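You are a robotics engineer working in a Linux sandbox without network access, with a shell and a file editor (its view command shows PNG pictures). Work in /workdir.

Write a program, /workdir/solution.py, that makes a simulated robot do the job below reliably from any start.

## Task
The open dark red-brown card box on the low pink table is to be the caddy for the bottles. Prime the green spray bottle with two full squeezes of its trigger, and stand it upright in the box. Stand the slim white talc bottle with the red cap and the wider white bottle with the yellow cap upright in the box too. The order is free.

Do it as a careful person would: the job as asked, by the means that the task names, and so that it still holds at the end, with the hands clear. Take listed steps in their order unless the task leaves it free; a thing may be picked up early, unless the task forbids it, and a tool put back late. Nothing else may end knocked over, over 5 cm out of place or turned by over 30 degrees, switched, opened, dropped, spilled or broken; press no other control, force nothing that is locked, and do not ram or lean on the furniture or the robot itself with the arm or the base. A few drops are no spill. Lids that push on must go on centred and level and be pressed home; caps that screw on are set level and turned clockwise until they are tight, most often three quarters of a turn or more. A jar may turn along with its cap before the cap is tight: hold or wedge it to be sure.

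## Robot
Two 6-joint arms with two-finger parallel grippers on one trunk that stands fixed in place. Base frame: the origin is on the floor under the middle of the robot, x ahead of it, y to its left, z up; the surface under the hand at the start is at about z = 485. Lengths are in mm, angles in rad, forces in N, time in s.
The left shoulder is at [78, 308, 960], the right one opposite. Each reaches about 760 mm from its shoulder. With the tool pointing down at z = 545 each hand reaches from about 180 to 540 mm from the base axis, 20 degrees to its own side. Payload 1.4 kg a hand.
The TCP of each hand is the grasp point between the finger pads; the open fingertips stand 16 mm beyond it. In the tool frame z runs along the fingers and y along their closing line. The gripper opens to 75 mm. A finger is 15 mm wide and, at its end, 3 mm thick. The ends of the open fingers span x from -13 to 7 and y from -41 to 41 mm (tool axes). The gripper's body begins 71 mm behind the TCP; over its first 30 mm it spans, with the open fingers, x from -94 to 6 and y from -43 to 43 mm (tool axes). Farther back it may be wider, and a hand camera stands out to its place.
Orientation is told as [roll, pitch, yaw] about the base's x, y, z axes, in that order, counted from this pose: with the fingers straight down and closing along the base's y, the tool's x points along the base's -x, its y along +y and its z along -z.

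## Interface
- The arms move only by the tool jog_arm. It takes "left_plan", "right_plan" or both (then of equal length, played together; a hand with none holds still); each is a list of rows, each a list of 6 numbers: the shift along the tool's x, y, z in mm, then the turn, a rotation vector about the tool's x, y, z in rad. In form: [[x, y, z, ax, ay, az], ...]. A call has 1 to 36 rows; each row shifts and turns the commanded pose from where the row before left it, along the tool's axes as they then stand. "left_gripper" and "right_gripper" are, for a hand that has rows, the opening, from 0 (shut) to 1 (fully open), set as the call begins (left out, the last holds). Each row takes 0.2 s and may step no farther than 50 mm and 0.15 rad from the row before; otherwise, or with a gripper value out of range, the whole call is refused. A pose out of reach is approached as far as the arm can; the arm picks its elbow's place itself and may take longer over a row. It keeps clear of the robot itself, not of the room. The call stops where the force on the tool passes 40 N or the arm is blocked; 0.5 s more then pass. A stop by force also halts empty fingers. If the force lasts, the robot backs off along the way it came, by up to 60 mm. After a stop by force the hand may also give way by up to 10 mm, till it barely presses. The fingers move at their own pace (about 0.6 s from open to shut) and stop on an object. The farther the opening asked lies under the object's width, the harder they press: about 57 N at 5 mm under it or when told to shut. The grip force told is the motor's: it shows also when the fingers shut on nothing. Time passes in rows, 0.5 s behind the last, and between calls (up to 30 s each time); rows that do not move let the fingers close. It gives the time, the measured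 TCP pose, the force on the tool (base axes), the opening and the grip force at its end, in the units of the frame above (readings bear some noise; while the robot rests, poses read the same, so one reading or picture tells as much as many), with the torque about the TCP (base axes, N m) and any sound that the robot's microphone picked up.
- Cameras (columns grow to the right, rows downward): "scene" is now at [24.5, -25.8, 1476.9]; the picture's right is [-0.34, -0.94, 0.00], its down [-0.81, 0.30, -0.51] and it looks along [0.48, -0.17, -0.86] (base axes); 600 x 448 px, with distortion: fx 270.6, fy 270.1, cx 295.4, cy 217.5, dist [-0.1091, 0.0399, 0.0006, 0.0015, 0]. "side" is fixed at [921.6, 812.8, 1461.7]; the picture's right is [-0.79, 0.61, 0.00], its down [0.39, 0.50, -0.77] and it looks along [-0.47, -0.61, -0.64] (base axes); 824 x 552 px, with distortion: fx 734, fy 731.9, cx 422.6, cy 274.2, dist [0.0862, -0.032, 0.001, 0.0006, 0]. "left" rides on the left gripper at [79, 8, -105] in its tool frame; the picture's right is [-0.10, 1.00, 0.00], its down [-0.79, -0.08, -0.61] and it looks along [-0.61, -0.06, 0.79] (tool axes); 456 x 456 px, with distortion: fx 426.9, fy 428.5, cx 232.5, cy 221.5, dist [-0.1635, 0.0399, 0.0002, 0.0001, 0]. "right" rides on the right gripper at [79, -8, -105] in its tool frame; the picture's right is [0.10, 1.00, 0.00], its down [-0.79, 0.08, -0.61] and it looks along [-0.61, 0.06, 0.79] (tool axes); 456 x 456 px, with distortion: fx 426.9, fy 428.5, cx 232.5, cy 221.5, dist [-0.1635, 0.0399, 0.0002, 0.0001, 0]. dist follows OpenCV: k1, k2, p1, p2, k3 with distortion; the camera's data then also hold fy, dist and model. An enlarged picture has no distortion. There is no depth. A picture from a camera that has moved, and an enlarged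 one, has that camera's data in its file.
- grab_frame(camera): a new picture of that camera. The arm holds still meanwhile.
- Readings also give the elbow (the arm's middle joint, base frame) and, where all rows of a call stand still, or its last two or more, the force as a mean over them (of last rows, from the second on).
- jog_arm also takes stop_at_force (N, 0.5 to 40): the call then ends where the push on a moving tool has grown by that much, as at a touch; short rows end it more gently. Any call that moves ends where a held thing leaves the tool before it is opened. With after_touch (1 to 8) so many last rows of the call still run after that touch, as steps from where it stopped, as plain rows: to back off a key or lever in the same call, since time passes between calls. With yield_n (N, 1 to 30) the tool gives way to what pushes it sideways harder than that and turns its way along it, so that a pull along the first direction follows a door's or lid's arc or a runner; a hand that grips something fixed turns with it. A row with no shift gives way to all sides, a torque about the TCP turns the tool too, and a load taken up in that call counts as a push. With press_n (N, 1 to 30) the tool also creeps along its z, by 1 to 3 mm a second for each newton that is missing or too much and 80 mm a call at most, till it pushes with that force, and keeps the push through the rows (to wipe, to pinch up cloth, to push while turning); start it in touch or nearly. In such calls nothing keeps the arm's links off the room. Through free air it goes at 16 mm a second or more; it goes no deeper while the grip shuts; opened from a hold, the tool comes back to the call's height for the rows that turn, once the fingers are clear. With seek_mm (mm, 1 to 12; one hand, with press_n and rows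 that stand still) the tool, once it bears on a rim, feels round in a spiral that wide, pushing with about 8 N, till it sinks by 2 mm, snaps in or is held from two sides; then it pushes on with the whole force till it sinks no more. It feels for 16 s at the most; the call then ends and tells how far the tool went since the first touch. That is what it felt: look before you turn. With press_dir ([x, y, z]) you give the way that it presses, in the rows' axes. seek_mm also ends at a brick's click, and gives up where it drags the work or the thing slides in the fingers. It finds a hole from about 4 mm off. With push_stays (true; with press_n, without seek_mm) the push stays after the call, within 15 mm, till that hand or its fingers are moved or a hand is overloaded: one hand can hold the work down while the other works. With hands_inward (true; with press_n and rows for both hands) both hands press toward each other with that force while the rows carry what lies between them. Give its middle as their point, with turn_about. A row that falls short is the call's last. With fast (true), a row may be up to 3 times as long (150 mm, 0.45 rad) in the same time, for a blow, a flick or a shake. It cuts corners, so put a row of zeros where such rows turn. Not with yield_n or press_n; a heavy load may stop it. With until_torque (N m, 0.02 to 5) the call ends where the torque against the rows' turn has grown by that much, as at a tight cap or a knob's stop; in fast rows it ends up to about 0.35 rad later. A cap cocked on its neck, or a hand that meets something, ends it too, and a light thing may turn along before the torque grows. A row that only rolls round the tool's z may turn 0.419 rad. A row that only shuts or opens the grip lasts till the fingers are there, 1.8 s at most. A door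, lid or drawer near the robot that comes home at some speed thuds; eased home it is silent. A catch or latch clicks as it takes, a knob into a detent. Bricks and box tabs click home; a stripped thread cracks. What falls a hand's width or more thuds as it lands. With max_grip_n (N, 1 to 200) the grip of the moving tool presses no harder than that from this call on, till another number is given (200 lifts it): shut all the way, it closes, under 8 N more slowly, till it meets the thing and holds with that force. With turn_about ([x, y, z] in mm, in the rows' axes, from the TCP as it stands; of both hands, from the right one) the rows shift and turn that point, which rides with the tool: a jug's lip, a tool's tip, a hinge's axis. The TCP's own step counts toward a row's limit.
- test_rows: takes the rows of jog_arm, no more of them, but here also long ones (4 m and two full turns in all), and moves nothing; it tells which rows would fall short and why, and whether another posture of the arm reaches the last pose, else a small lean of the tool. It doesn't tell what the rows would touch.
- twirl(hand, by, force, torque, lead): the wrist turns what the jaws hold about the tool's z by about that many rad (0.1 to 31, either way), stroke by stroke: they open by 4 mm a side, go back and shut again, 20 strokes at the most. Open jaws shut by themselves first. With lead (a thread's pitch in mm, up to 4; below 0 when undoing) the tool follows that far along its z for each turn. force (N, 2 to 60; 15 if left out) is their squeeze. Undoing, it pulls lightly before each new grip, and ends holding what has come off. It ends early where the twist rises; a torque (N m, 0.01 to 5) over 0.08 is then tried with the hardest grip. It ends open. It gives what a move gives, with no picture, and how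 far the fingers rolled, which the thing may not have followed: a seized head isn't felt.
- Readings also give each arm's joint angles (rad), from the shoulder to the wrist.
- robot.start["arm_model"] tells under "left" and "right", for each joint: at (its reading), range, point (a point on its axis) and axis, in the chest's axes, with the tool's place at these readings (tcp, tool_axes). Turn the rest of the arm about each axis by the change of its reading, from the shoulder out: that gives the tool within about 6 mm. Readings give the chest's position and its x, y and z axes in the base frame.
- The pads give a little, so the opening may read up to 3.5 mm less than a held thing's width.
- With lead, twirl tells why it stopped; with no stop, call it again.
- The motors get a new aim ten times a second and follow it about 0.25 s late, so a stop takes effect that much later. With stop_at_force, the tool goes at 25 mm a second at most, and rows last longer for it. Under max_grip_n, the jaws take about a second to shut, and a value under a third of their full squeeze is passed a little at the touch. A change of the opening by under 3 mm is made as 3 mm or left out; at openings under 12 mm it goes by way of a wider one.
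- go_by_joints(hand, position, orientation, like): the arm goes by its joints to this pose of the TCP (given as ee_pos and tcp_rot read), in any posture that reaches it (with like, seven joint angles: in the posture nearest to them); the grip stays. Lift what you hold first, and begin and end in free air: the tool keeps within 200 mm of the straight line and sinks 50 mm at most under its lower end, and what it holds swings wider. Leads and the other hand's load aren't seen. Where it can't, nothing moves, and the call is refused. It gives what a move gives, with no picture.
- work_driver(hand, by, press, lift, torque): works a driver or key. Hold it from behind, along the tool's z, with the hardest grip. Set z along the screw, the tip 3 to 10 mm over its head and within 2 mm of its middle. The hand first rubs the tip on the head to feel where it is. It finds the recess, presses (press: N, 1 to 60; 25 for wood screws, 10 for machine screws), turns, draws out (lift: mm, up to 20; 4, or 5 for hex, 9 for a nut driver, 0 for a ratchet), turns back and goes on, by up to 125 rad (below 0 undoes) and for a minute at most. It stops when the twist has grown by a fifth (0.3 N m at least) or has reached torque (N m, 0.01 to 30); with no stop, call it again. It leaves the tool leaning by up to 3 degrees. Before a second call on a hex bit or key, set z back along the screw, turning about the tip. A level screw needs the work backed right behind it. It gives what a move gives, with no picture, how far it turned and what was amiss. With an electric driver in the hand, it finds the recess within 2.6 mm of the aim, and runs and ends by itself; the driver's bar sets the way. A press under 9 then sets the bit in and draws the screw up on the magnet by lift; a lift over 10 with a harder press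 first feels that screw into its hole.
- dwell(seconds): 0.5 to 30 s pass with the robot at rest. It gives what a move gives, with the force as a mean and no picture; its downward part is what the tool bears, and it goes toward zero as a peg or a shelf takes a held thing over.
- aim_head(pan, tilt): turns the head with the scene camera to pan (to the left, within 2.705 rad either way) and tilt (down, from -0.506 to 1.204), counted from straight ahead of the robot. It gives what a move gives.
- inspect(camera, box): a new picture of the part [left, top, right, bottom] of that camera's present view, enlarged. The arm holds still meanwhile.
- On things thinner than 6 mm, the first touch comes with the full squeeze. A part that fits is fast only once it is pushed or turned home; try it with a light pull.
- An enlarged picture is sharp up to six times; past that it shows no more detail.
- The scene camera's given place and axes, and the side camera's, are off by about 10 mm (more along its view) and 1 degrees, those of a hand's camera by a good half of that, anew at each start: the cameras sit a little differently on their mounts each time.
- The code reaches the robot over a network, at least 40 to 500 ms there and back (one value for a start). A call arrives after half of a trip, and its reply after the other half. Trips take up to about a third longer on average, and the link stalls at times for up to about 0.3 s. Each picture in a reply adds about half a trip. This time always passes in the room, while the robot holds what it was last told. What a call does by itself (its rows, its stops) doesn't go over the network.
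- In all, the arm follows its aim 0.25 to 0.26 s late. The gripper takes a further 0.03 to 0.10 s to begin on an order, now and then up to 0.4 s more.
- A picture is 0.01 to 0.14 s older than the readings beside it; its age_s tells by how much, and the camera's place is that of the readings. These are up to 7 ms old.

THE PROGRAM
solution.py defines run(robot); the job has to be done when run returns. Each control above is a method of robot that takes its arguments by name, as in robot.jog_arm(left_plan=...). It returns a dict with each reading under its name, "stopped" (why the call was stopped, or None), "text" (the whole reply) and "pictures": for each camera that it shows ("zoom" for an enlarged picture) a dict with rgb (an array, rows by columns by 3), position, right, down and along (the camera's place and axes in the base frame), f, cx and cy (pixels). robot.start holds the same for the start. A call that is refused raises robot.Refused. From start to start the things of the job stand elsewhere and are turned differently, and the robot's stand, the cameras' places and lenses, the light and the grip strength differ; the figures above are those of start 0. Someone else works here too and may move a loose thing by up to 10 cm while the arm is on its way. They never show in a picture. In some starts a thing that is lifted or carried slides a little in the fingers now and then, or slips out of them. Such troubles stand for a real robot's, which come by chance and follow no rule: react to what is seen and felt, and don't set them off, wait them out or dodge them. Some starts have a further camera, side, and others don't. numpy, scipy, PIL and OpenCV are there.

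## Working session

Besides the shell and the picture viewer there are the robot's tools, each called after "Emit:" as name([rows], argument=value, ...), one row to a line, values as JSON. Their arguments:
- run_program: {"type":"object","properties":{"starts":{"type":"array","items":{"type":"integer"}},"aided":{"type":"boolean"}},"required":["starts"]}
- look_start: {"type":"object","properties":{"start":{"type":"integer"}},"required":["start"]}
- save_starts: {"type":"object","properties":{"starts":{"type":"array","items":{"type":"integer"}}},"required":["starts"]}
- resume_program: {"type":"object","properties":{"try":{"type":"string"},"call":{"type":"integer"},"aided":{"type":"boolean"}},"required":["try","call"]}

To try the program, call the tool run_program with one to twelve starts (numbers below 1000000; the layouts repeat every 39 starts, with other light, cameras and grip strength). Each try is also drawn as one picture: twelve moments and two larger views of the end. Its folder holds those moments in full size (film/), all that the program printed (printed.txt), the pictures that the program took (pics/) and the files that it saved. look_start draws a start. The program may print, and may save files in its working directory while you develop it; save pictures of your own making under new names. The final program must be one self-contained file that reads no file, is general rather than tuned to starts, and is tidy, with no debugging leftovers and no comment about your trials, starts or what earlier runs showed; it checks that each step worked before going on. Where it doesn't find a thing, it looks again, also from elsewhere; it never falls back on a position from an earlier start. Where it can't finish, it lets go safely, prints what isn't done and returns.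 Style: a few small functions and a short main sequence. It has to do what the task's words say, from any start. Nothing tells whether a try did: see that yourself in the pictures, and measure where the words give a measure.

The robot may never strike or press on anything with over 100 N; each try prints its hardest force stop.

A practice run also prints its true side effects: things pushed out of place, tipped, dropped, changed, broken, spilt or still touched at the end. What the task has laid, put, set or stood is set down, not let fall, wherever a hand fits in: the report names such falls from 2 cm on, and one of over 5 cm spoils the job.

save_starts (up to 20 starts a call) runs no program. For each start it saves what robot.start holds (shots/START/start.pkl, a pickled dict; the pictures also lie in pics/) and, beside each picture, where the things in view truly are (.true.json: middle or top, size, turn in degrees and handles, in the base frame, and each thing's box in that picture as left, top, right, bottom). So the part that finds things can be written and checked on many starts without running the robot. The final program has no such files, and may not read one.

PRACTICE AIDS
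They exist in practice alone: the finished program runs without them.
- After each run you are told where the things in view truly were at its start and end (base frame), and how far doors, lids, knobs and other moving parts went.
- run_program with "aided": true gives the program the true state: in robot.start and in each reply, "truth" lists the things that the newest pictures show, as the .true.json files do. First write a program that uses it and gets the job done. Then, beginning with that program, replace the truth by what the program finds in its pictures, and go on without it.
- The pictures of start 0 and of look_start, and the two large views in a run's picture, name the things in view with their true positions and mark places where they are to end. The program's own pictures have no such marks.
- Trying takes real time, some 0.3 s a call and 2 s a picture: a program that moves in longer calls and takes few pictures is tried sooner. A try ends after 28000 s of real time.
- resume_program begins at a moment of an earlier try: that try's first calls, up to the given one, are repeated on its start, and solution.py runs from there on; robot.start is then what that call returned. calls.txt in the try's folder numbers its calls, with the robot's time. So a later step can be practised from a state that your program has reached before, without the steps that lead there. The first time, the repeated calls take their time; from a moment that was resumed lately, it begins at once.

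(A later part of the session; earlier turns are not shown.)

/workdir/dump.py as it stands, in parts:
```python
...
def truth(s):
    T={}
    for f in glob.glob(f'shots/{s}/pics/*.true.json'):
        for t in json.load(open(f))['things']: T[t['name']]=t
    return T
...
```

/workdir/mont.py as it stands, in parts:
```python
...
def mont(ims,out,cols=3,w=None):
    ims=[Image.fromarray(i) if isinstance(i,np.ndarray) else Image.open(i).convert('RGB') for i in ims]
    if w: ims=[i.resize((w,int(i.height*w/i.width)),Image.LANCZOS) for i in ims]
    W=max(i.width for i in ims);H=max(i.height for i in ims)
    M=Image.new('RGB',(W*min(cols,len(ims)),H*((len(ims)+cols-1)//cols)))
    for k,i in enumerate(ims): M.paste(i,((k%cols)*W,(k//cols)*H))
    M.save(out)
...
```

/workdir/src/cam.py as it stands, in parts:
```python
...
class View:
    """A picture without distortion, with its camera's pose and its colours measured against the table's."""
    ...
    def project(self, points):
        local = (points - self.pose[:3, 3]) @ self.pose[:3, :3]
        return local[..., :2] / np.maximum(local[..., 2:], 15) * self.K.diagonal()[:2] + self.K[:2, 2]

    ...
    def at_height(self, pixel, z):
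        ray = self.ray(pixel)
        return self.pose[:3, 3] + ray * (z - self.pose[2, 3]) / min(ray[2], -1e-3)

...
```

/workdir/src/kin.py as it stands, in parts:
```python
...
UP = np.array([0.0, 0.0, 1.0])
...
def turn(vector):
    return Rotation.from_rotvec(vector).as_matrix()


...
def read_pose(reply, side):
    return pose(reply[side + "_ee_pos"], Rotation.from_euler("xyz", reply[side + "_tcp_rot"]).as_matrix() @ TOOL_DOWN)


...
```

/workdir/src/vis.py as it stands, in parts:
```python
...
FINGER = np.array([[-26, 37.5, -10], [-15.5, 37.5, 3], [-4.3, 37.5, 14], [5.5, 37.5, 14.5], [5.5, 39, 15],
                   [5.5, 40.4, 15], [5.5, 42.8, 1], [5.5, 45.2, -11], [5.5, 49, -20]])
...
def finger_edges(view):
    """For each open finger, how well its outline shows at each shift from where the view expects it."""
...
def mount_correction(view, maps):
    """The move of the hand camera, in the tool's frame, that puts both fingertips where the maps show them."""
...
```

```bash
cd /workdir && cat src/vis.py && cat t_err.py && cat t_det.py && cat dump.py mont.py && cat exp2.py
```

```text
def rings(*levels):
    """Corner points of a round convex part, from (height, radius) or (height, half length, half width)."""
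    a = np.linspace(0, 2 * np.pi, 24, endpoint=False)
    return np.vstack([np.c_[r[0] * np.cos(a), r[-1] * np.sin(a), z + 0 * a] for z, *r in levels])


def slab(half_width, *outline):
    return np.array([[x, y, z] for x, z in outline for y in (-half_width, half_width)], float)


SHAPES = {
    "talc": {"red": [rings((90, 15), (108.5, 15), (110, 13.5))]},
    "wide": {"yellow": [rings((118, 14), (134, 14), (136, 12))]},
    "box": {"maroon": [slab(82.5, (-75, 0), (75, 0), (75, 50), (-75, 50))]},
    "flask": {"salmon": [rings((0, 33), (202, 33))]},
    "spray": {"green": [rings((0, 37, 23), (4, 40.5, 26), (78, 40.5, 26), (95, 36, 24), (138, 13.3, 13.3)),
                        rings((138, 13.3), (161, 13.3))],
              "orange": [rings((161, 16.3), (180, 16.3)), rings((180, 10.5), (192, 10.5)),
                         slab(6, (-41, 201), (-32, 199), (-38.5, 175), (-46, 176)),
                         slab(6, (-46, 176), (-38.5, 175), (-38, 155), (-43.5, 155)),
                         slab(7, (-57.5, 206), (-43.5, 206), (-43.5, 220), (-57.5, 220))]},
}
YAW_SEEDS = {"box": np.radians(np.arange(0, 180, 15)), "spray": np.radians(np.arange(0, 360, 15))}
FINGER = np.array([[-26, 37.5, -10], [-15.5, 37.5, 3], [-4.3, 37.5, 14], [5.5, 37.5, 14.5], [5.5, 39, 15],
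                   [5.5, 40.4, 15], [5.5, 42.8, 1], [5.5, 45.2, -11], [5.5, 49, -20]])


def centre_of(T, name):
    return apply(T, list(SHAPES[name].values())[-1][0]).mean(0)


def edge_points(rgb, mask):
    """Points of the mask's outer rim, moved to the nearest sharp edge of the picture."""
    rims = [c[:, 0] for c in cv2.findContours(mask, cv2.RETR_EXTERNAL, cv2.CHAIN_APPROX_NONE)[0] if len(c) > 12]
    if not rims:
        return np.zeros((0, 2))
    points = np.vstack(rims)
    points = points[::1 + len(points) // 300]
    points = points[np.all((points > 3) & (points < np.array(mask.shape[::-1]) - 4), 1)]
    if not len(points):
        return np.zeros((0, 2))
    soft = cv2.GaussianBlur(mask.astype(np.float32), (0, 0), 2)
    normal = -np.stack([cv2.Sobel(soft, -1, 1, 0), cv2.Sobel(soft, -1, 0, 1)], -1)[points[:, 1], points[:, 0]]
    normal /= np.linalg.norm(normal, axis=1, keepdims=True) + 1e-6
    steps = np.arange(-2.5, 3.6, 0.5)
    line = (points[:, None] + steps[:, None] * normal[:, None]).astype(np.float32)
    samples = cv2.remap(rgb.astype(np.float32), line[..., 0], line[..., 1], cv2.INTER_LINEAR)
    change = np.linalg.norm(samples[:, 2:] - samples[:, :-2], axis=2) ** 4 + 1e-6
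    return points + normal * ((change @ steps[1:-1]) / change.sum(1))[:, None]


def outline(view, T, part):
    corners = view.project(apply(T, part))
    return corners[cv2.convexHull(corners.astype(np.float32), returnPoints=False)[:, 0]]


def silhouette(view, T, parts):
    mask = np.zeros(view.rgb.shape[:2], np.uint8)
    for part in parts:
        cv2.fillConvexPoly(mask, outline(view, T, part).round().astype(np.int32), 1)
    return mask


def outside(view, T, parts, points):
    """How many pixels each point lies outside the parts' joint outline."""
    distances = []
    for part in parts:
        corners = outline(view, T, part)
        side = np.roll(corners, -1, 0) - corners
        normal = side[:, ::-1] * [1, -1] / (np.linalg.norm(side, axis=1, keepdims=True) + 1e-9)
        distances.append((points @ normal.T - dot(corners, normal)).max(1))
    return np.min(distances, 0)


def align(view, name, T, reach):
    """How well the thing's colours match at the best shift across the view (mm at most), and that shift."""
    depth = view.depth(centre_of(T, name))
    pad = int(np.clip(reach * view.K[0, 0] / max(depth, 50) / 2, 1, 110))
    score = np.zeros((2 * pad + 1,) * 2, np.float32)
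    for colour, parts in SHAPES[name].items():
        inside = silhouette(view, T, parts)[::2, ::2]
        template = (2.0 * inside - grow(inside, 3)) / np.sqrt(inside.sum() + 10)
        score += cv2.matchTemplate(np.pad(view.masks[colour][::2, ::2], pad).astype(np.float32),
                                   template.astype(np.float32), cv2.TM_CCORR)
    away = np.linspace(-1, 1, 2 * pad + 1) ** 2
    _, best, _, where = cv2.minMaxLoc(score * (1 - 0.15 * (away + away[:, None])))
    return best, view.pose[:3, :2] @ (2.0 * (np.array(where) - pad)) * depth / view.K[0, 0]


def fit(view, name, T, spread, shift):
    """Move the thing until its outline lies on the rims of its colours; spread is the covariance of that move.

    Gives the pose, the move (shift and turn about the thing's centre), its covariance and how well it all matches.
    """
    shape, centre = SHAPES[name], centre_of(T, name)
    x, nudges = np.r_[shift, 0, 0, 0], np.diag([0.2, 0.2, 0.2, 0.002, 0.002, 0.002])
    scale = view.K[0, 0] / max(view.depth(centre), 50)

    def moved(x):
        return pose(centre + x[:3], turn(x[3:])) @ pose(-centre) @ T

    def errors(x):
        return np.concatenate([outside(view, moved(x), shape[c], rims[c]) for c in shape])

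    for slack, tolerances in ((12 * scale + 3, (16, 8, 4)), (3 * scale + 3, (4, 2, 1.2))):
        rims = {}
        for colour, parts in shape.items():
            near = cv2.distanceTransform(1 - silhouette(view, moved(x), parts), cv2.DIST_L2, 3)
            points = edge_points(view.rgb, view.masks[colour] * (near < slack + 4))
            rims[colour] = points[near[tuple(points.astype(int).T[::-1])] < slack]
        if sum(map(len, rims.values())) < 12:
            return T, x, spread, 0.0
        for tolerance in np.repeat(tolerances, 3):
            e = errors(x)
            J = np.stack([(errors(x + d) - e) / d.sum() for d in nudges], 1)
            w = np.where(e > 0, 1 / (1 + (e / tolerance) ** 2), 1 / (1 + (e / tolerance) ** 2) ** 2) * 30 / len(e)
            information = J.T @ (J * w[:, None]) + np.linalg.inv(spread)
            x = x - np.linalg.solve(information, J.T @ (w * e) + np.linalg.solve(spread, x))
    return moved(x), x, np.linalg.inv(information), match(view, name, moved(x))


def match(view, name, T):
    """The share of the thing's outline that shows its colour just inside and not just outside."""
    hits = total = 0
    for colour, parts in SHAPES[name].items():
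        inside, mask = silhouette(view, T, parts), view.masks[colour]
        rim = inside & grow(1 - inside, 1)
        spill = grow(mask & (1 - grow(inside, 3)), 4)
        hits += (rim & grow(mask & inside, 2) & (1 - spill)).sum()
        total += max(rim.sum(), 0.6 * cv2.arcLength(outline(view, T, parts[0]).astype(np.float32), True))
    return hits / total


def in_work_area(point):
    return 40 < point[0] < 800 and abs(point[1]) < 540


def detect(view, name):
    """The thing's pose where it stands upright at the table's height anywhere in the view, and how well it matches."""
    colour, parts = next(iter(SHAPES[name].items()))
    height = parts[0][:, 2].mean()
    spread = np.diag([50, 50, 1.5, 0.004, 0.004, 0.3 if name in YAW_SEEDS else 1e-3]) ** 2
    count, labels = cv2.connectedComponents(grow(view.masks[colour], 3))
    found = [(None, 0.0)]
    for label in range(1, count):
        rows, columns = np.nonzero((labels == label) & (view.masks[colour] > 0))
        if len(rows) < 20:
            continue
        place = view.at_height((columns.mean(), rows.mean()), TABLE + height) - UP * height
        size = len(rows) / (cv2.contourArea(outline(view, pose(place), parts[0]).astype(np.float32)) + 1)
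        if not (in_work_area(place) and 0.12 < size < 2):
            continue
        seeds = [pose(place, turn(UP * yaw)) for yaw in YAW_SEEDS.get(name, [0])]
        ranked = sorted(((*align(view, name, T, 35), T) for T in seeds), key=lambda seed: -seed[0])
        for _, shift, T in ranked[:3]:
            T, _, _, quality = fit(view, name, T, spread, shift)
            inside = silhouette(view, T, parts)
            if view.masks["pale"][grow(inside, 8) > inside].mean() > 0.15:
                found.append((standing(T), quality))
    return max(found, key=lambda candidate: candidate[1])


def standing(T, z=TABLE):
    return pose([T[0, 3], T[1, 3], z], turn(UP * np.arctan2(T[1, 0], T[0, 0])))


def detect_posy(view):
    """The densest patch of grey-green petals on the table, or None."""
    light = np.log(view.grey)
    busy = np.abs(light - cv2.GaussianBlur(light, (0, 0), 3)).clip(0, 0.25) * view.masks["leaf"]
    density = cv2.GaussianBlur(busy, (0, 0), 45 * view.K[0, 0] / (view.pose[2, 3] - TABLE))
    for index in np.argsort(-density[::2, ::2], axis=None)[:3000]:
        row, column = 2 * np.array(np.unravel_index(index, density[::2, ::2].shape))
        place = view.at_height((column, row), TABLE + 165)
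        if in_work_area(place):
            print("posy", density[row, column]) if DEBUG else 0
            return standing(pose(place)) if density[row, column] > 0.03 else None
    return None


def finger_edges(view):
    """For each open finger, how well its outline shows at each shift from where the view expects it."""
    def slopes(image):
        image = cv2.GaussianBlur(image.astype(np.float32), (0, 0), 1)
        return np.dstack([cv2.Sobel(image, -1, 1, 0), cv2.Sobel(image, -1, 0, 1)]).clip(-0.5, 0.5)

    maps = []
    for mirror in ([1, -1, 1], [1, 1, 1]):
        drawn = np.zeros(np.array(view.grey.shape) * 4, np.uint8)
        cv2.fillPoly(drawn, [(view.project(FINGER * mirror) * 4 + 1.5).round().astype(np.int32)], 255)
        drawn = cv2.resize(drawn, None, fx=0.25, fy=0.25, interpolation=cv2.INTER_AREA) / -255.0
        u, v = view.project(FINGER[4] * mirror).round().astype(int)
        template = slopes(drawn)[v - 8:v + 55, u - 45:u + 45]
        maps.append(cv2.matchTemplate(slopes(np.log(view.grey))[v - 58:v + 105, u - 95:u + 95], template, cv2.TM_CCORR))
    return np.array(maps)


def mount_correction(view, maps):
    """The move of the hand camera, in the tool's frame, that puts both fingertips where the maps show them."""
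    tips = FINGER[4] * np.array([[1, -1, 1], [1, 1, 1]])
    shifts = []
    for scores in maps:
        weight = np.maximum(scores - 0.9 * scores.max(), 0)
        weight *= grow((scores == scores.max()).astype(np.uint8), 3)
        shifts.append((np.indices(scores.shape)[::-1] * weight).sum((1, 2)) / weight.sum() - 50)
    seen, origin = view.project(tips) + shifts, view.pose[:3, 3]

    def moved(x):
        return pose(origin + x[:3], turn(x[3:])) @ pose(-origin)

    def errors(x):
        return np.r_[(view.project(apply(np.linalg.inv(moved(x)), tips)) - seen).ravel(), x[:3] / 5, x[3:] / 0.008]

    return moved(least_squares(errors, np.zeros(6)).x)
exec(open('src/kin.py').read()+open('src/cam.py').read()+open('src/vis.py').read())
import pickle
from mont import *
np.set_printoptions(suppress=True,linewidth=200,precision=1)
NAMES={'talc':'talc bottle','wide':'micellar water bottle','box':'keepsake box','spray':'water spray bottle','flask':'vacuum flask'}
def tpose(T,n):
    t=T[NAMES[n]];P=pose([*t['centre'][:2],TABLE],turn(UP*np.radians(t['yaw'])))
    return P@pose([8.3,0,0]) if n=='spray' else P
def draw(v,items,g=.7):
    im=(255*(v.rgb/255.)**g).astype(np.uint8)
    for shape,T in items:
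        for parts in shape.values():
            for p in parts:
                cv2.polylines(im,[(v.project(apply(T,p[hull(v,T,p)]))*16).round().astype(np.int32)],True,(0,255,255),1,cv2.LINE_AA,4)
    return im
if __name__=='__main__':
  ims=[]
  for s in(1,14):
    st,T,log,pics,sc=pickle.load(open(f'runs/006_start{s}/d.pkl','rb'))
    for side,r,p in pics+[('scene',None,sc)]:
        v=View(p)
        shape={}
        for n in('talc','wide','spray','box'):
            for c,parts in SHAPES[n].items(): shape[c]=[apply(tpose(T,n),q) for q in parts]
        rims={}
        for c in shape:
            m=colour_mask(v.rgb,c);sil=cv2.dilate(silhouette(v,np.eye(4),shape[c]),np.ones((61,61),np.uint8))
            n,lab=cv2.connectedComponents(m);keep=np.unique(lab[(sil>0)&(m>0)])
            rims[c]=edge_points(v.rgb,(np.isin(lab,keep)&(m>0)).astype(np.uint8))
        D,q=fit(v,np.eye(4),shape,rims,[50,50,50,.2,.2,.2],(40,20,10,5,2,1,1))
        E=np.linalg.inv(D)
        if r:
            R=read_pose(r,side);tr=E@R
            print(side[0],inverse(side,R),'dp',(tr-R)[:3,3],'dR',np.degrees(Rotation.from_matrix(E[:3,:3]).as_rotvec()),'tool',np.degrees(step_between(R,tr)[3:]),round(q,2))
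        else: print('scene',(E@v.pose-v.pose)[:3,3],np.degrees(Rotation.from_matrix(E[:3,:3]).as_rotvec()),q)
        im=draw(v,[(shape,D)])
        for c in rims:
            for u in rims[c].round().astype(int): im[u[1],u[0]]=(255,0,255)
        ims.append(im[:456,:456])
  mont([ims[i] for i in(1,3,5,7,9,10,20,21,23,28,30,33)],'pics/z.png',4)
exec(open('t_col.py').read().split("if __name__")[0].replace("if __name__","",0).split("\nif __name__")[0]) if 0 else None
exec(open('t_err.py').read().split("if __name__")[0])
import glob,time
from dump import truth
ims=[]
def rep(tag,v,T):
    out=tag;t0=time.time();items=[]
    for n in('talc','wide','box','spray','flask'):
        P,q=detect(v,n)
        if P is None: out+=' |%s --            '%n[0]; continue
        items.append((SHAPES[n],P))
        if NAMES[n] not in T: out+=' |%s ?? %.2f'%(n[0],q);continue
        R=tpose(T,n);d=(P-R)[:2,3];y=np.degrees(step_between(R,P)[5]);y=(y+90)%180-90 if n=='box' else y
        out+=' |%s %4.0f %4.0f %s %.2f'%(n[0],*d,'%3.0f'%y if n in YAW_SEEDS else '',q)
    global DEBUG
    DEBUG=False
    P=detect_posy(v)
    out+=' posy '+(str((P[:2,3]-T['white silk posy']['centre'][:2]).round()) if P is not None else '--')
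    print(out,'%.1fs'%(time.time()-t0));return items
if __name__=='__main__':
  for f in sorted(glob.glob('runs/007*/d.pkl')):
    st,T,log,pics,sc=pickle.load(open(f,'rb'))
    v=View(sc);ims.append(draw(v,rep(f[14:-6].rjust(2),v,T)))
  print('plate',v.at_height((300,303),893))
  for f in sorted(glob.glob('runs/007*/d.pkl')):
    st,T,log,pics,sc=pickle.load(open(f,'rb'))
    for side in BASE:
        maps=0;o=f[14:-6].rjust(2)+side[0]
        for sd,r,p in [(side,st,st['pictures'][side])]+pics:
            if sd!=side: continue
            v=View(p);v.pose=np.linalg.inv(read_pose(r,side))@v.pose
            m=finger_edges(v);C=mount_correction(v,m);o+=' %s %s'%((C@v.pose-v.pose)[:3,3],m.max((1,2)).round())
        print(o)
import json,pickle,glob,sys
import numpy as np
def truth(s):
    T={}
    for f in glob.glob(f'shots/{s}/pics/*.true.json'):
        for t in json.load(open(f))['things']: T[t['name']]=t
    return T
if __name__=='__main__':
  for s in range(40):
    try: st=pickle.load(open(f'shots/{s}/start.pkl','rb'))
    except Exception as e: print(s,e); continue
    T=truth(s)
    print('---',s,list(st['pictures']),st['left_ee_pos'],st['right_ee_pos'],st.get('chest position'),st.get('head pan, tilt'))
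    for n,t in T.items():
        if n in('lid','talc bottle cap','gift case','flask cap'):continue
        print('    ',n,t.get('centre'),t.get('size'),t.get('yaw'), t.get('handles',''))
import numpy as np,sys
from PIL import Image
def mont(ims,out,cols=3,w=None):
    ims=[Image.fromarray(i) if isinstance(i,np.ndarray) else Image.open(i).convert('RGB') for i in ims]
    if w: ims=[i.resize((w,int(i.height*w/i.width)),Image.LANCZOS) for i in ims]
    W=max(i.width for i in ims);H=max(i.height for i in ims)
    M=Image.new('RGB',(W*min(cols,len(ims)),H*((len(ims)+cols-1)//cols)))
    for k,i in enumerate(ims): M.paste(i,((k%cols)*W,(k//cols)*H))
    M.save(out)
if __name__=='__main__':
    mont(sys.argv[4:],sys.argv[1],int(sys.argv[2]),int(sys.argv[3]))
import pickle
def jpath(side,A,B):
    qa,qb=inverse(side,A),inverse(side,B)
    for n in range(1,200):
        P=[forward(side,qa+(qb-qa)*k/n) for k in range(n+1)]
        rows=[step_between(a,b) for a,b in zip(P,P[1:])]
        if all(np.linalg.norm(r[:3])<45 and np.linalg.norm(r[3:])<.14 for r in rows): return rows
def run(robot):
    st=robot.start;T={t['name']:t for t in st['truth']}
    pics=[]
    aim={s:read_pose(st,s) for s in BASE}
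    def go(side,B):
        rows=jpath(side,aim[side],B)
        for i in range(0,len(rows),36):
            r=robot.jog_arm(**{side+'_plan':[list(map(float,x)) for x in rows[i:i+36]]})
        if r['stopped']: print(r['stopped'])
        aim[side]=B
        return {k:v for k,v in r.items() if k!='truth'}
    def snap(side,r):
        g=robot.grab_frame(camera=side);pics.append((side,r,g['pictures'][side]));T.update({t['name']:t for t in g['truth']})
    park={'left':pose([330,420,920],tool_axes(.0,0)),'right':pose([330,-420,920],tool_axes(-.0,0))}
    for s in BASE:
        go(s,pose([0,0,900-aim[s][2,3]])@aim[s]); go(s,park[s])
    robot.aim_head(pan=0,tilt=1.15)
    p=st['pictures']['scene'];w,h=.66*p['f'],.49*p['f']
    g=robot.inspect(camera='scene',box=[int(max(0,p['cx']-w)),int(max(0,p['cy']-h)),int(min(600,p['cx']+w)),int(min(448,p['cy']+h))])
    sc=g['pictures']['zoom'];T.update({t['name']:t for t in g['truth']})
    bx=np.array(T['keepsake box']['centre'])
    for side,sg in(('left',1),('right',-1)):
        R=tool_axes(-sg*1.75,-.25)
        snap(side,go(side,pose([330,sg*200,860],R)))
        hd=np.arctan2(*(bx-BASE[side])[1::-1]);R=tool_axes(hd,0);d=R@np.array([-.42,0,.9])
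        B=pose(bx+d*(900-bx[2])/d[2]-R@[79,0,-105],R)
        if inverse(side,B)[2]>.5: snap(side,go(side,B))
        go(side,park[side])
    pickle.dump((st,T,None,pics,sc),open('d.pkl','wb'))
```

```bash
cd /workdir && sed -i 's/v.project(apply(T,p\[hull(v,T,p)\]))/outline(v,T,p)/' t_err.py && sed -i '1d' t_det.py && cat >> t_det.py <<'E'
  mont(ims,'pics/z.png',3,600)
E
time python t_det.py
```

```text
 0 |t    6   -6  0.53 |w   11   -7  0.65 |b   11   -5 -89 0.71 |s    7   -8   3 0.27 |f --             posy [3. 3.] 0.5s
17 |t    6    6  1.00 |w    6    5  1.00 |b    6    9  -0 0.97 |s    7    7  -1 0.57 |f --             posy [ 2. 10.] 0.5s
20 |t    4   -3  1.00 |w    0   -0  1.00 |b    3    6   1 0.99 |s   -5    8   1 0.40 |f   20  -21  0.34 posy [4. 2.] 0.5s
25 |t --             |w   17   -9  1.00 |b   20  -13  -0 1.00 |s   17   -9  -2 0.45 |f --             posy [ 12. -10.] 0.5s
 4 |t --             |w    5  -10  0.67 |b    4   -2 -90 0.74 |s    3  -16  -1 0.30 |f   24  -11  0.33 posy [-11.  -1.] 0.5s
 5 |t   -6    6  0.95 |w   -3    5  0.98 |b   -4   14 -89 0.66 |s   -6    3   1 0.36 |f  725  620  0.06 posy [-14.  17.] 0.6s
 7 |t    5   -1  1.00 |w    5   -0  1.00 |b    3   -1  -0 0.76 |s    7   -2  -3 0.56 |f --             posy [-0.  2.] 0.5s
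 8 |t    4    4  0.66 |w    4    4  1.00 |b    1    6  -1 0.98 |s    4    3  -1 0.55 |f --             posy [1. 6.] 0.5s
plate [160.4   3.7 893. ]
 0l [ 0.8 -1.1 -2.2] [259. 247.] [-16.2   3.6  16. ] [134. 244.]
 0r [ 7.1  2.4 -4.1] [245. 212.] [ 7.4  2.6 -7.1] [249. 151.] [ 7.2  2.8 -5.8] [246. 260.]
17l [-0.5  5.6 -5.1] [268. 217.] [  0.9   4.5 -11.2] [124. 242.]
17r [-3.   1.9 -5.5] [226. 175.] [-2.3  3.6 -9.8] [222. 252.]
20l [ 2.6 -5.2 -0.1] [121. 235.] [-10.2   0.2  15.2] [193. 184.] [ 2.  -4.9  0.2] [267. 234.]
20r [-10.   -4.1  16.8] [203. 169.] [-3.6 -4.  -9.9] [ 77. 152.]
25l [-15.9  -0.1  12.9] [225. 128.] [-7.3  3.2  0.5] [123. 243.]
25r [-11.8   1.4   8.6] [114. 254.] [-9.9 -3.1 -5.8] [100. 209.]
 4l [-2.4 -1.6  2.1] [267. 233.] [-12.1   2.2  14.6] [174. 204.] [-2.6 -1.8  2.3] [272. 241.]
 4r [ 2.4 -2.   1.2] [250. 270.] [-9.2 -6.4 18. ] [240. 157.]
 5l [-4.9  0.  12.9] [106. 184.] [-6.7 -0.9  3.7] [107. 237.]
 5r [ 0.9 -0.9 -4.4] [113. 180.] [ 1.4 -1.1 -5.4] [240. 205.] [ 1.1 -0.2 -5.1] [251. 274.]
 7l [-5.2  2.3  6.6] [265. 183.] [-4.8 -0.2 -3.2] [145. 253.]
 7r [ 8.6 -3.2 -5.1] [228. 261.] [ 8.7 -3.4 -5.7] [217.  99.] [ 8.6 -3.5 -5.6] [217. 252.]
 8l [-4.4  5.9  9.2] [180. 247.] [-3.9  4.2  2.3] [117. 254.]
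 8r [-3.2 -1.8  2.8] [225. 211.] [-2.1 -2.   3. ] [169. 205.]
real	0m6.879s
user	0m6.633s
sys	0m0.318s
```

View /workdir/start0/pics/000_side.png

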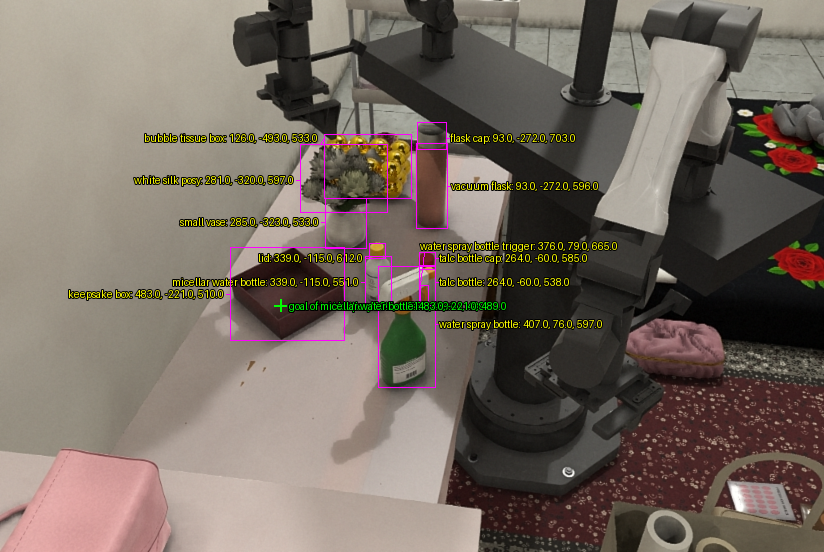

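View /workdir/pics/z.png

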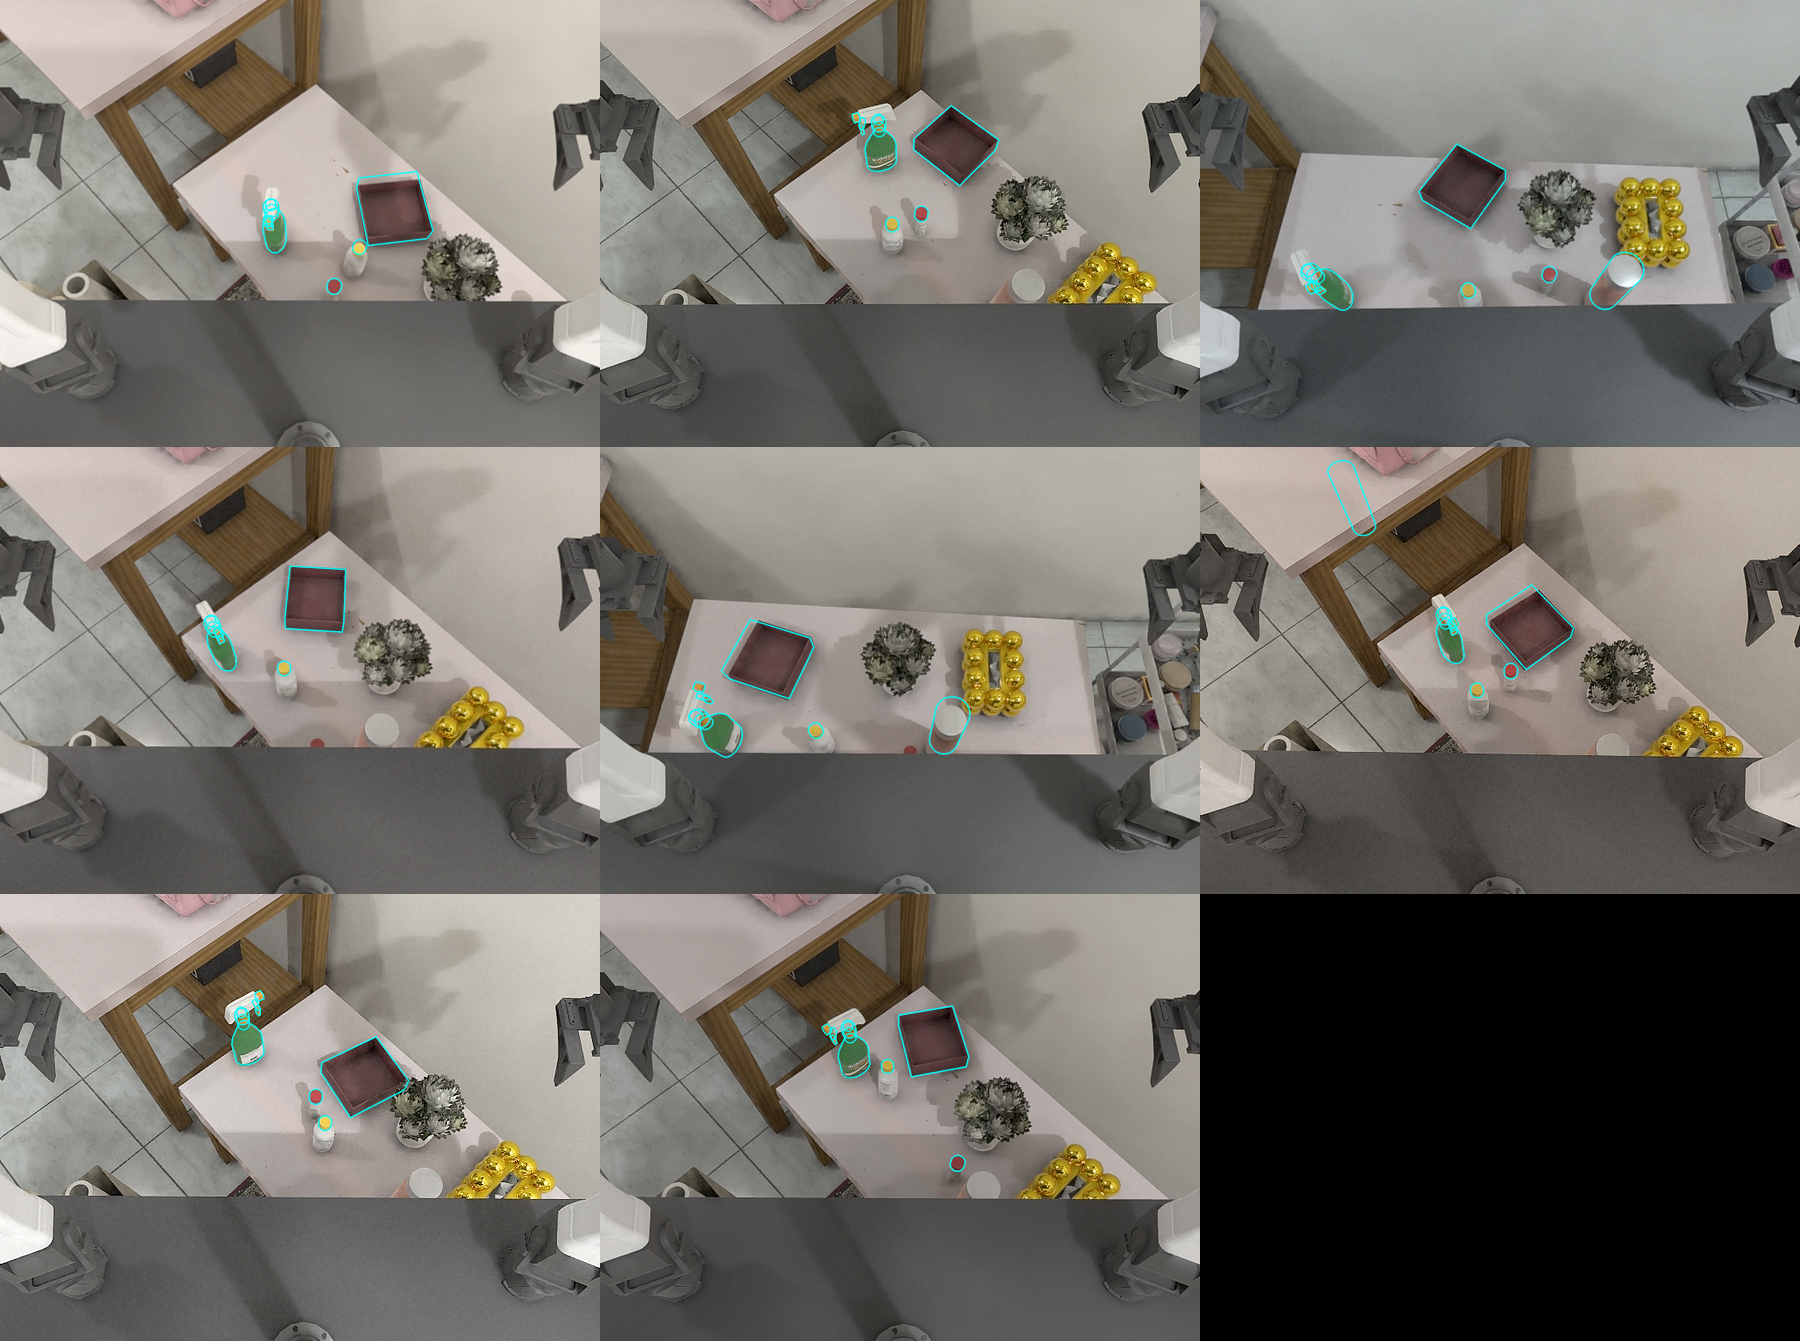

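```bash
cd /workdir && cat > t_fin.py <<'E'
exec(open('t_err.py').read().split("if __name__")[0])
import glob,time
ims=[]
for f in sorted(glob.glob('runs/007*/d.pkl'))[:4]:
    st,T,log,pics,sc=pickle.load(open(f,'rb'))
    for sd,r,p in pics:
        v=View(p);v.pose=np.linalg.inv(read_pose(r,sd))@v.pose
        m=finger_edges(v);C=mount_correction(v,m);v.pose=C@v.pose
        im=(255*(v.rgb/255.)**.7).astype(np.uint8)
        for mi in ([1,1,1],[1,-1,1]):
            cv2.polylines(im,[(v.project(FINGER*mi)*16).round().astype(np.int32)],False,(0,255,255),1,cv2.LINE_AA,4)
        ims.append(im)
mont(ims[:12],'pics/z.png',4)
E
python t_fin.py; python - <<'E'
import sys;sys.path.insert(0,'/workdir')
import os;os.chdir('/workdir')
from dump import truth
import collections
S=collections.defaultdict(set)
for s in range(39):
    for n,t in truth(s).items(): S[n].add(tuple(t.get('size',[])))
for n in S: print(n,list(S[n])[:6])
E
```

```text
water spray bottle trigger [()]
water spray bottle [(99.0, 52.0, 225.0)]
gift case [(144.0, 159.0)]
talc bottle [(30.0, 30.0, 106.0)]
micellar water bottle [(48.0, 48.0, 133.0)]
white silk posy [(161.0, 163.0, 214.0)]
lid [(28.0, 28.0, 18.0)]
flask cap [(61.0, 61.0, 32.0)]
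small vase [(88.0, 86.0, 96.0)]
talc bottle cap [(30.0, 30.0, 20.0)]
vacuum flask [(66.0, 66.0, 222.0)]
keepsake box [(150.0, 165.0, 50.0)]
bubble tissue box [(139.0, 201.0, 96.0)]
```

View /workdir/pics/z.png

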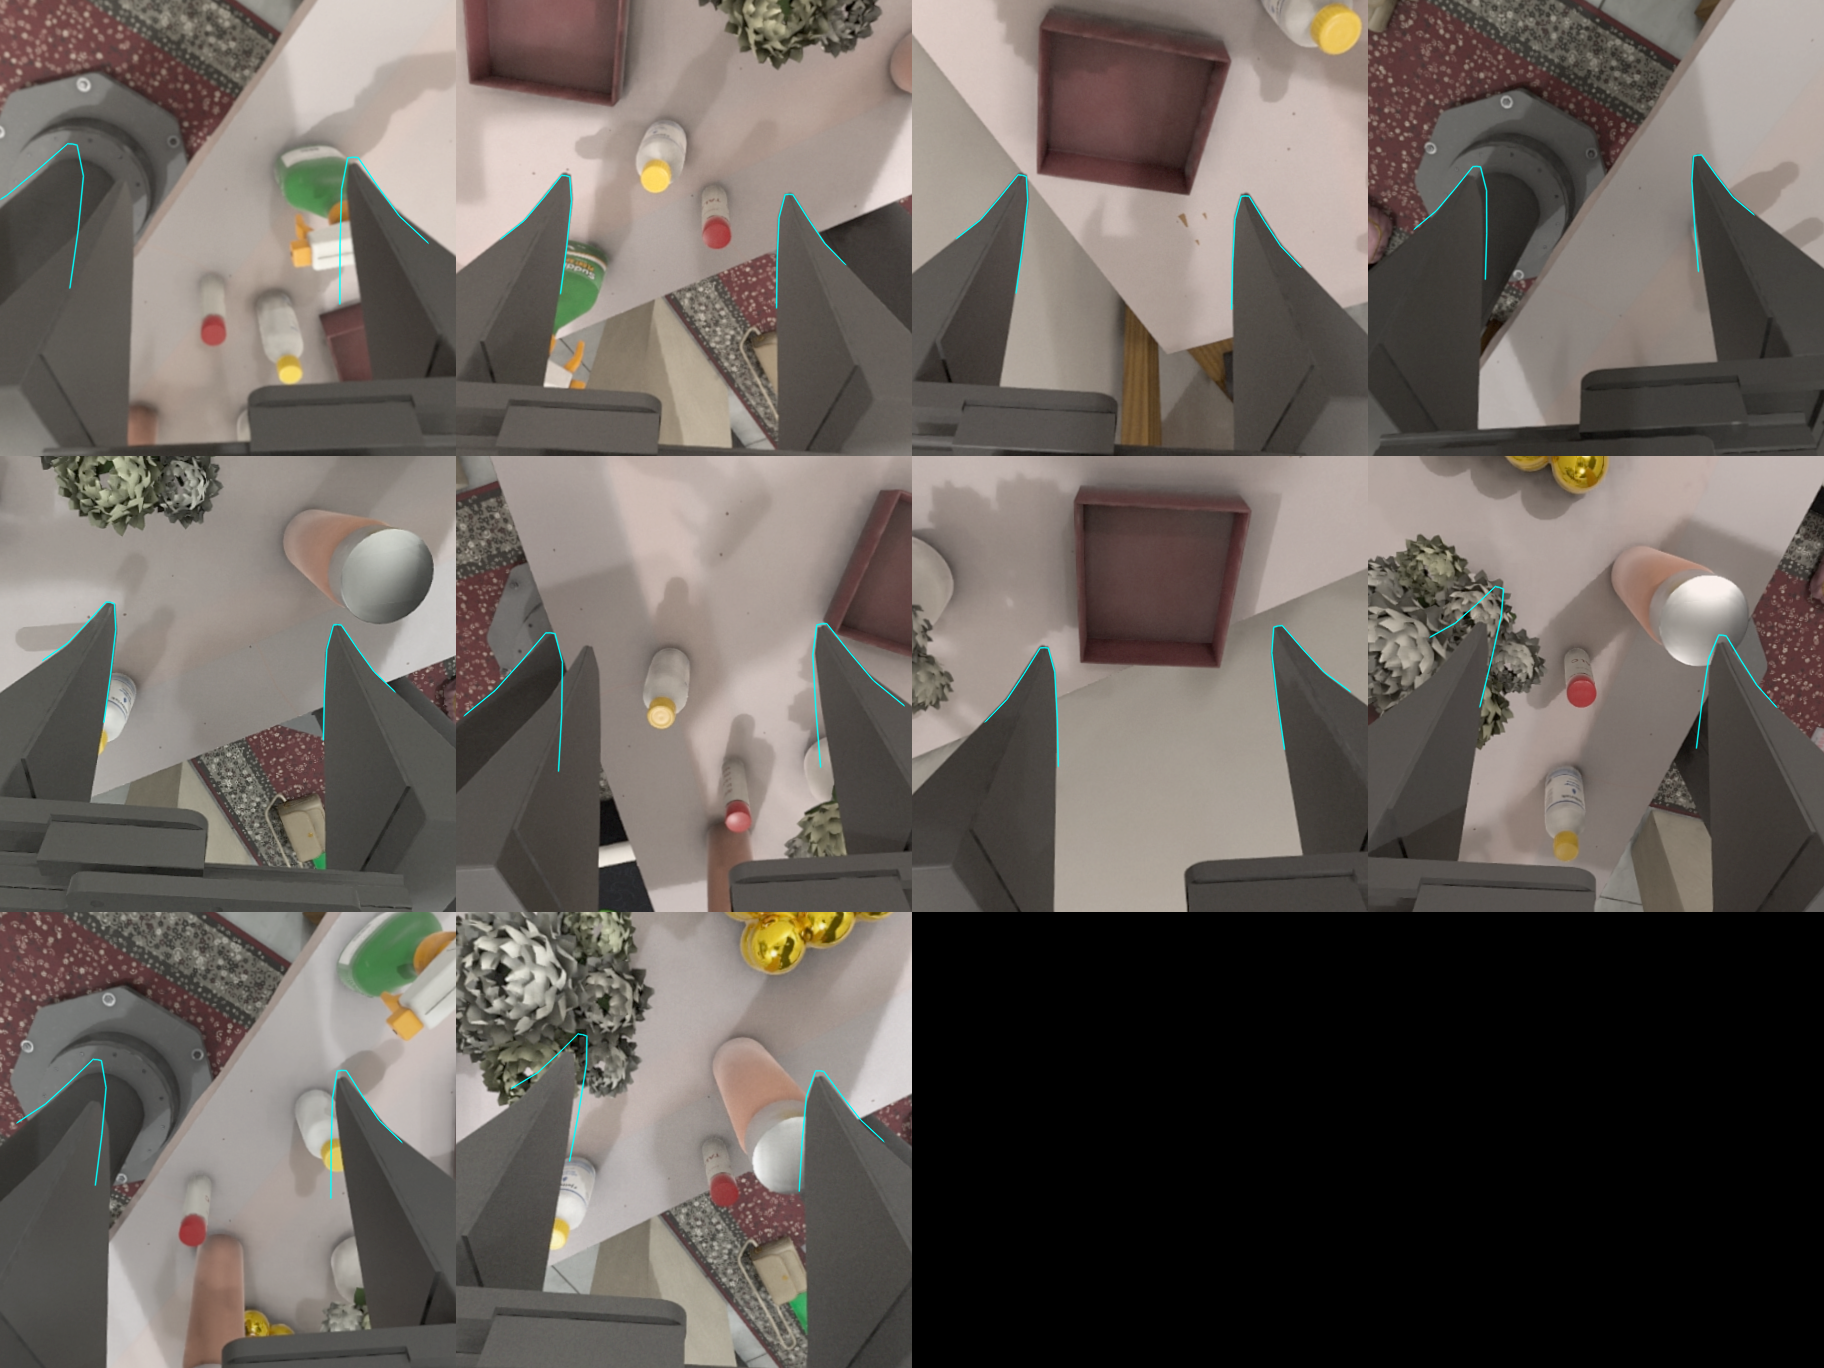

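```bash
cd /workdir && cat > t_room.py <<'E'
exec(open('t_err.py').read().split("if __name__")[0])
from dump import truth
for s in range(0,39):
    T=truth(s)
    c=lambda n:np.array(T[n]['centre']) if n in T else np.full(3,np.nan)
    p,f,t=c('white silk posy'),c('vacuum flask'),c('bubble tissue box')
    yaw=T['white silk posy']['yaw'] if 'white silk posy' in T else np.nan
    R=turn(UP*np.radians(yaw)) if yaw==yaw else np.eye(3)
    loc=lambda q:(R.T@(q-p))[:2].round()
    print(s,p,yaw,'fl',loc(f),'ti',loc(t),'box',loc(c('keepsake box')),'spr',loc(c('water spray bottle')),'talc',loc(c('talc bottle')),'wide',loc(c('micellar water bottle')),c('keepsake box')[2])
E
python t_room.py
```

```text
0 [ 281. -320.  597.] 45.0 fl [-99. 167.] ti [-232.  -13.] box [213. -73.] spr [369. 191.] talc [172. 196.] wide [186. 104.] 510.0
1 [ 525. -231.  597.] 90.0 fl [-99. 167.] ti [nan nan] box [255. -95.] spr [332. 147.] talc [ 78. 241.] wide [ 76. 156.] 510.0
2 [ 292. -308.  597.] 45.0 fl [-100.  166.] ti [nan nan] box [318. -59.] spr [407. 235.] talc [128. 169.] wide [306. 163.] 510.0
3 [ 298. -303.  597.] 45.0 fl [-99. 167.] ti [-232.  -13.] box [ 279. -100.] spr [441. 248.] talc [115. 152.] wide [282. 121.] 510.0
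4 [425.  13. 597.] 90.0 fl [-99. 167.] ti [-231.  -13.] box [321. -55.] spr [405. 139.] talc [-26. 200.] wide [176. 161.] 510.0
5 [ 396. -255.  597.] 45.0 fl [-100.  166.] ti [-232.  -14.] box [254.  -8.] spr [353. 182.] talc [182. 144.] wide [193. 240.] 510.0
6 [ 303. -369.  597.] 45.0 fl [nan nan] ti [-232.  -13.] box [ 324. -109.] spr [341. 124.] talc [114. 166.] wide [226. 177.] 510.0
7 [ 411. -271.  597.] 45.0 fl [-99. 167.] ti [-231.  -13.] box [190. -29.] spr [453. 124.] talc [210. 131.] wide [141. 173.] 510.0
8 [ 406. -195.  597.] 45.0 fl [-99. 167.] ti [-231.  -13.] box [ 272. -113.] spr [366.  92.] talc [-18. 122.] wide [252.  70.] 510.0
9 [ 340. -260.  597.] 45.0 fl [-100.  166.] ti [-231.  -13.] box [243. -53.] spr [245. 243.] talc [ 49. 185.] wide [180. 144.] 510.0
10 [ 475. -196.  597.] 45.0 fl [-100.  166.] ti [-231.  -13.] box [211.  34.] spr [356. 149.] talc [ 90. 125.] wide [187. 246.] 510.0
11 [ 525. -203.  597.] 90.0 fl [-99. 167.] ti [-231.  -13.] box [185. -95.] spr [369. 121.] talc [ -8. 200.] wide [176. 237.] 510.0
12 [ 469. -258.  597.] 45.0 fl [-99. 167.] ti [-231.  -13.] box [192. -30.] spr [383. 214.] talc [178. 119.] wide [251. 214.] 510.0
13 [ 314. -244.  597.] 45.0 fl [-100.  166.] ti [nan nan] box [ 331. -117.] spr [416.  51.] talc [144. 198.] wide [219. 231.] 510.0
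14 [ 317. -283.  597.] 45.0 fl [-99. 167.] ti [-231.  -13.] box [309. -70.] spr [353. 100.] talc [143.  51.] wide [254. 141.] 510.0
15 [ 525. -247.  597.] 90.0 fl [-99. 167.] ti [-231.  -13.] box [295. -46.] spr [381. 160.] talc [ 88. 138.] wide [155. 203.] 510.0
16 [ 314. -287.  597.] 45.0 fl [nan nan] ti [-231.  -13.] box [229. -95.] spr [298. 221.] talc [ 28. 121.] wide [291. 106.] 510.0
17 [ 419. -279.  597.] 45.0 fl [-99. 167.] ti [-231.  -13.] box [275. -94.] spr [390.  86.] talc [176. 149.] wide [197. 223.] 510.0
18 [ 475. -214.  597.] 90.0 fl [-99. 167.] ti [-231.  -13.] box [ 227. -154.] spr [423. 120.] talc [167. 142.] wide [114. 221.] 510.0
19 [ 451. -311.  597.] 45.0 fl [-99. 167.] ti [-231.  -13.] box [261. -32.] spr [244. 223.] talc [ 52. 122.] wide [149. 146.] 510.0
20 [ 425. -116.  597.] 90.0 fl [-100.  167.] ti [-232.  -13.] box [ 212. -131.] spr [485. 148.] talc [ 20. 131.] wide [188. 170.] 510.0
21 [ 347. -253.  597.] 45.0 fl [-100.  166.] ti [-231.  -13.] box [257. -55.] spr [327. 210.] talc [100. 165.] wide [169.  91.] 510.0
22 [ 484. -188.  597.] 45.0 fl [-99. 167.] ti [-232.  -13.] box [211. -40.] spr [312. 136.] talc [107. 169.] wide [198. 167.] 510.0
23 [ 263. -337.  597.] 45.0 fl [nan nan] ti [nan nan] box [ 228. -148.] spr [457. 223.] talc [177. 123.] wide [262. 197.] 510.0
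24 [ 361. -240.  597.] 45.0 fl [-100.  168.] ti [-232.  -13.] box [260. -86.] spr [454. 157.] talc [174. 259.] wide [170.  80.] 510.0
25 [ 417. -183.  597.] 45.0 fl [-100.  166.] ti [-231.  -13.] box [273. -47.] spr [313. 233.] talc [-18. 245.] wide [148. 180.] 510.0
26 [ 413. -188.  597.] 45.0 fl [-99. 167.] ti [-231.  -13.] box [342. -29.] spr [401. 231.] talc [ 60. 172.] wide [168. 174.] 510.0
27 [ 525. -225.  597.] 90.0 fl [-99. 167.] ti [nan nan] box [271. -87.] spr [431. 150.] talc [122. 229.] wide [330. 115.] 510.0
28 [ 418. -253.  597.] 45.0 fl [-100.  166.] ti [nan nan] box [351.  32.] spr [449. 217.] talc [ 37. 226.] wide [166. 240.] 510.0
29 [ 411. -189.  597.] 45.0 fl [-99. 167.] ti [-231.  -13.] box [226.  55.] spr [385.  81.] talc [ -4. 195.] wide [177. 208.] 510.0
30 [ 363. -237.  597.] 45.0 fl [-100.  166.] ti [-231.  -13.] box [ 235. -122.] spr [350.  93.] talc [133. 246.] wide [170. 126.] 510.0
31 [ 392. -251.  597.] 45.0 fl [-100.  166.] ti [-232.  -13.] box [ 212. -119.] spr [414.  86.] talc [-21. 187.] wide [170. 243.] 510.0
32 [ 414. -258.  597.] 45.0 fl [-99. 167.] ti [-232.  -13.] box [ 225. -119.] spr [397.  47.] talc [ 79. 243.] wide [275. 186.] 510.0
33 [ 290. -311.  597.] 45.0 fl [-99. 167.] ti [-231.  -13.] box [209. -87.] spr [342. 153.] talc [ 57. 130.] wide [157. 136.] 510.0
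34 [ 405. -266.  597.] 45.0 fl [-100.  166.] ti [-231.  -13.] box [ 203. -110.] spr [389. 110.] talc [ 37. 179.] wide [209. 250.] 510.0
35 [ 312. -359.  597.] 45.0 fl [-100.  166.] ti [nan nan] box [349. -66.] spr [484. 115.] talc [122. 139.] wide [240.  98.] 510.0
36 [ 475. -225.  597.] 90.0 fl [-100.  167.] ti [-232.  -13.] box [ 245. -132.] spr [270. 196.] talc [ 72. 220.] wide [223.  45.] 510.0
37 [ 431. -170.  597.] 45.0 fl [-99. 167.] ti [-232.  -13.] box [ 207. -114.] spr [297. 173.] talc [ 68. 208.] wide [173. 216.] 510.0
38 [ 358. -289.  597.] 45.0 fl [-99. 167.] ti [-231.  -13.] box [ 253. -105.] spr [386. 150.] talc [131. 103.] wide [187. 173.] 510.0
```

```bash
cd /workdir && cat > t_room2.py <<'E'
exec(open('t_err.py').read().split("if __name__")[0])
def go(s,pts):
    st,T,log,pics,sc=pickle.load(open(f'runs/007_start{s}/d.pkl','rb'));v=View(sc)
    p=np.array(T['white silk posy']['centre']);R=turn(UP*np.radians(T['white silk posy']['yaw']))
    for n,(u,z) in pts.items(): print(s,n,(R.T@(v.at_height(u,z)-p))[:2].round())
go(17,{'far-left':((321,90),485),'near-left':((176,193),485),'far':((472,228),485),'near':((313,300),485),'van corner':((143,112),780),'van far':((293,10),780),'van corner740':((143,112),740)})
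go(25,{'far-left':((329,532-447),485),'near-left':((182,632-447),485),'van corner':((87,560-447),780)})
go(4,{'far-left':((93,600-447),485),'far-right':((485,622-447),485)})
go(20,{'far-left':((99,154),485),'far-right':((498,168),485)})
E
python t_room2.py
```

```text
17 far-left [ 495. -178.]
17 near-left [523. 337.]
17 far [ -82. -129.]
17 near [ 72. 286.]
17 van corner [534. 313.]
17 van far [ 528. -103.]
17 van corner740 [570. 303.]
25 far-left [ 423. -278.]
25 near-left [464. 242.]
25 van corner [545. 324.]
4 far-left [ 557. -247.]
4 far-right [-501. -178.]
20 far-left [ 672. -245.]
20 far-right [-408. -201.]
```

```bash
cd /workdir && python - <<'E'
from mont import *
import os
fs=[f'shots/{s}/pics/000_scene.png' for s in (11,36,1,15,18,27)]
mont([f for f in fs if os.path.exists(f)],'pics/z.png',3,560)
E
ls shots/11/pics
```

```text
000_left.json
000_left.png
000_left.true.json
000_right.json
000_right.png
000_right.true.json
000_scene.json
000_scene.png
000_scene.true.json
000_side.json
000_side.png
000_side.true.json
```

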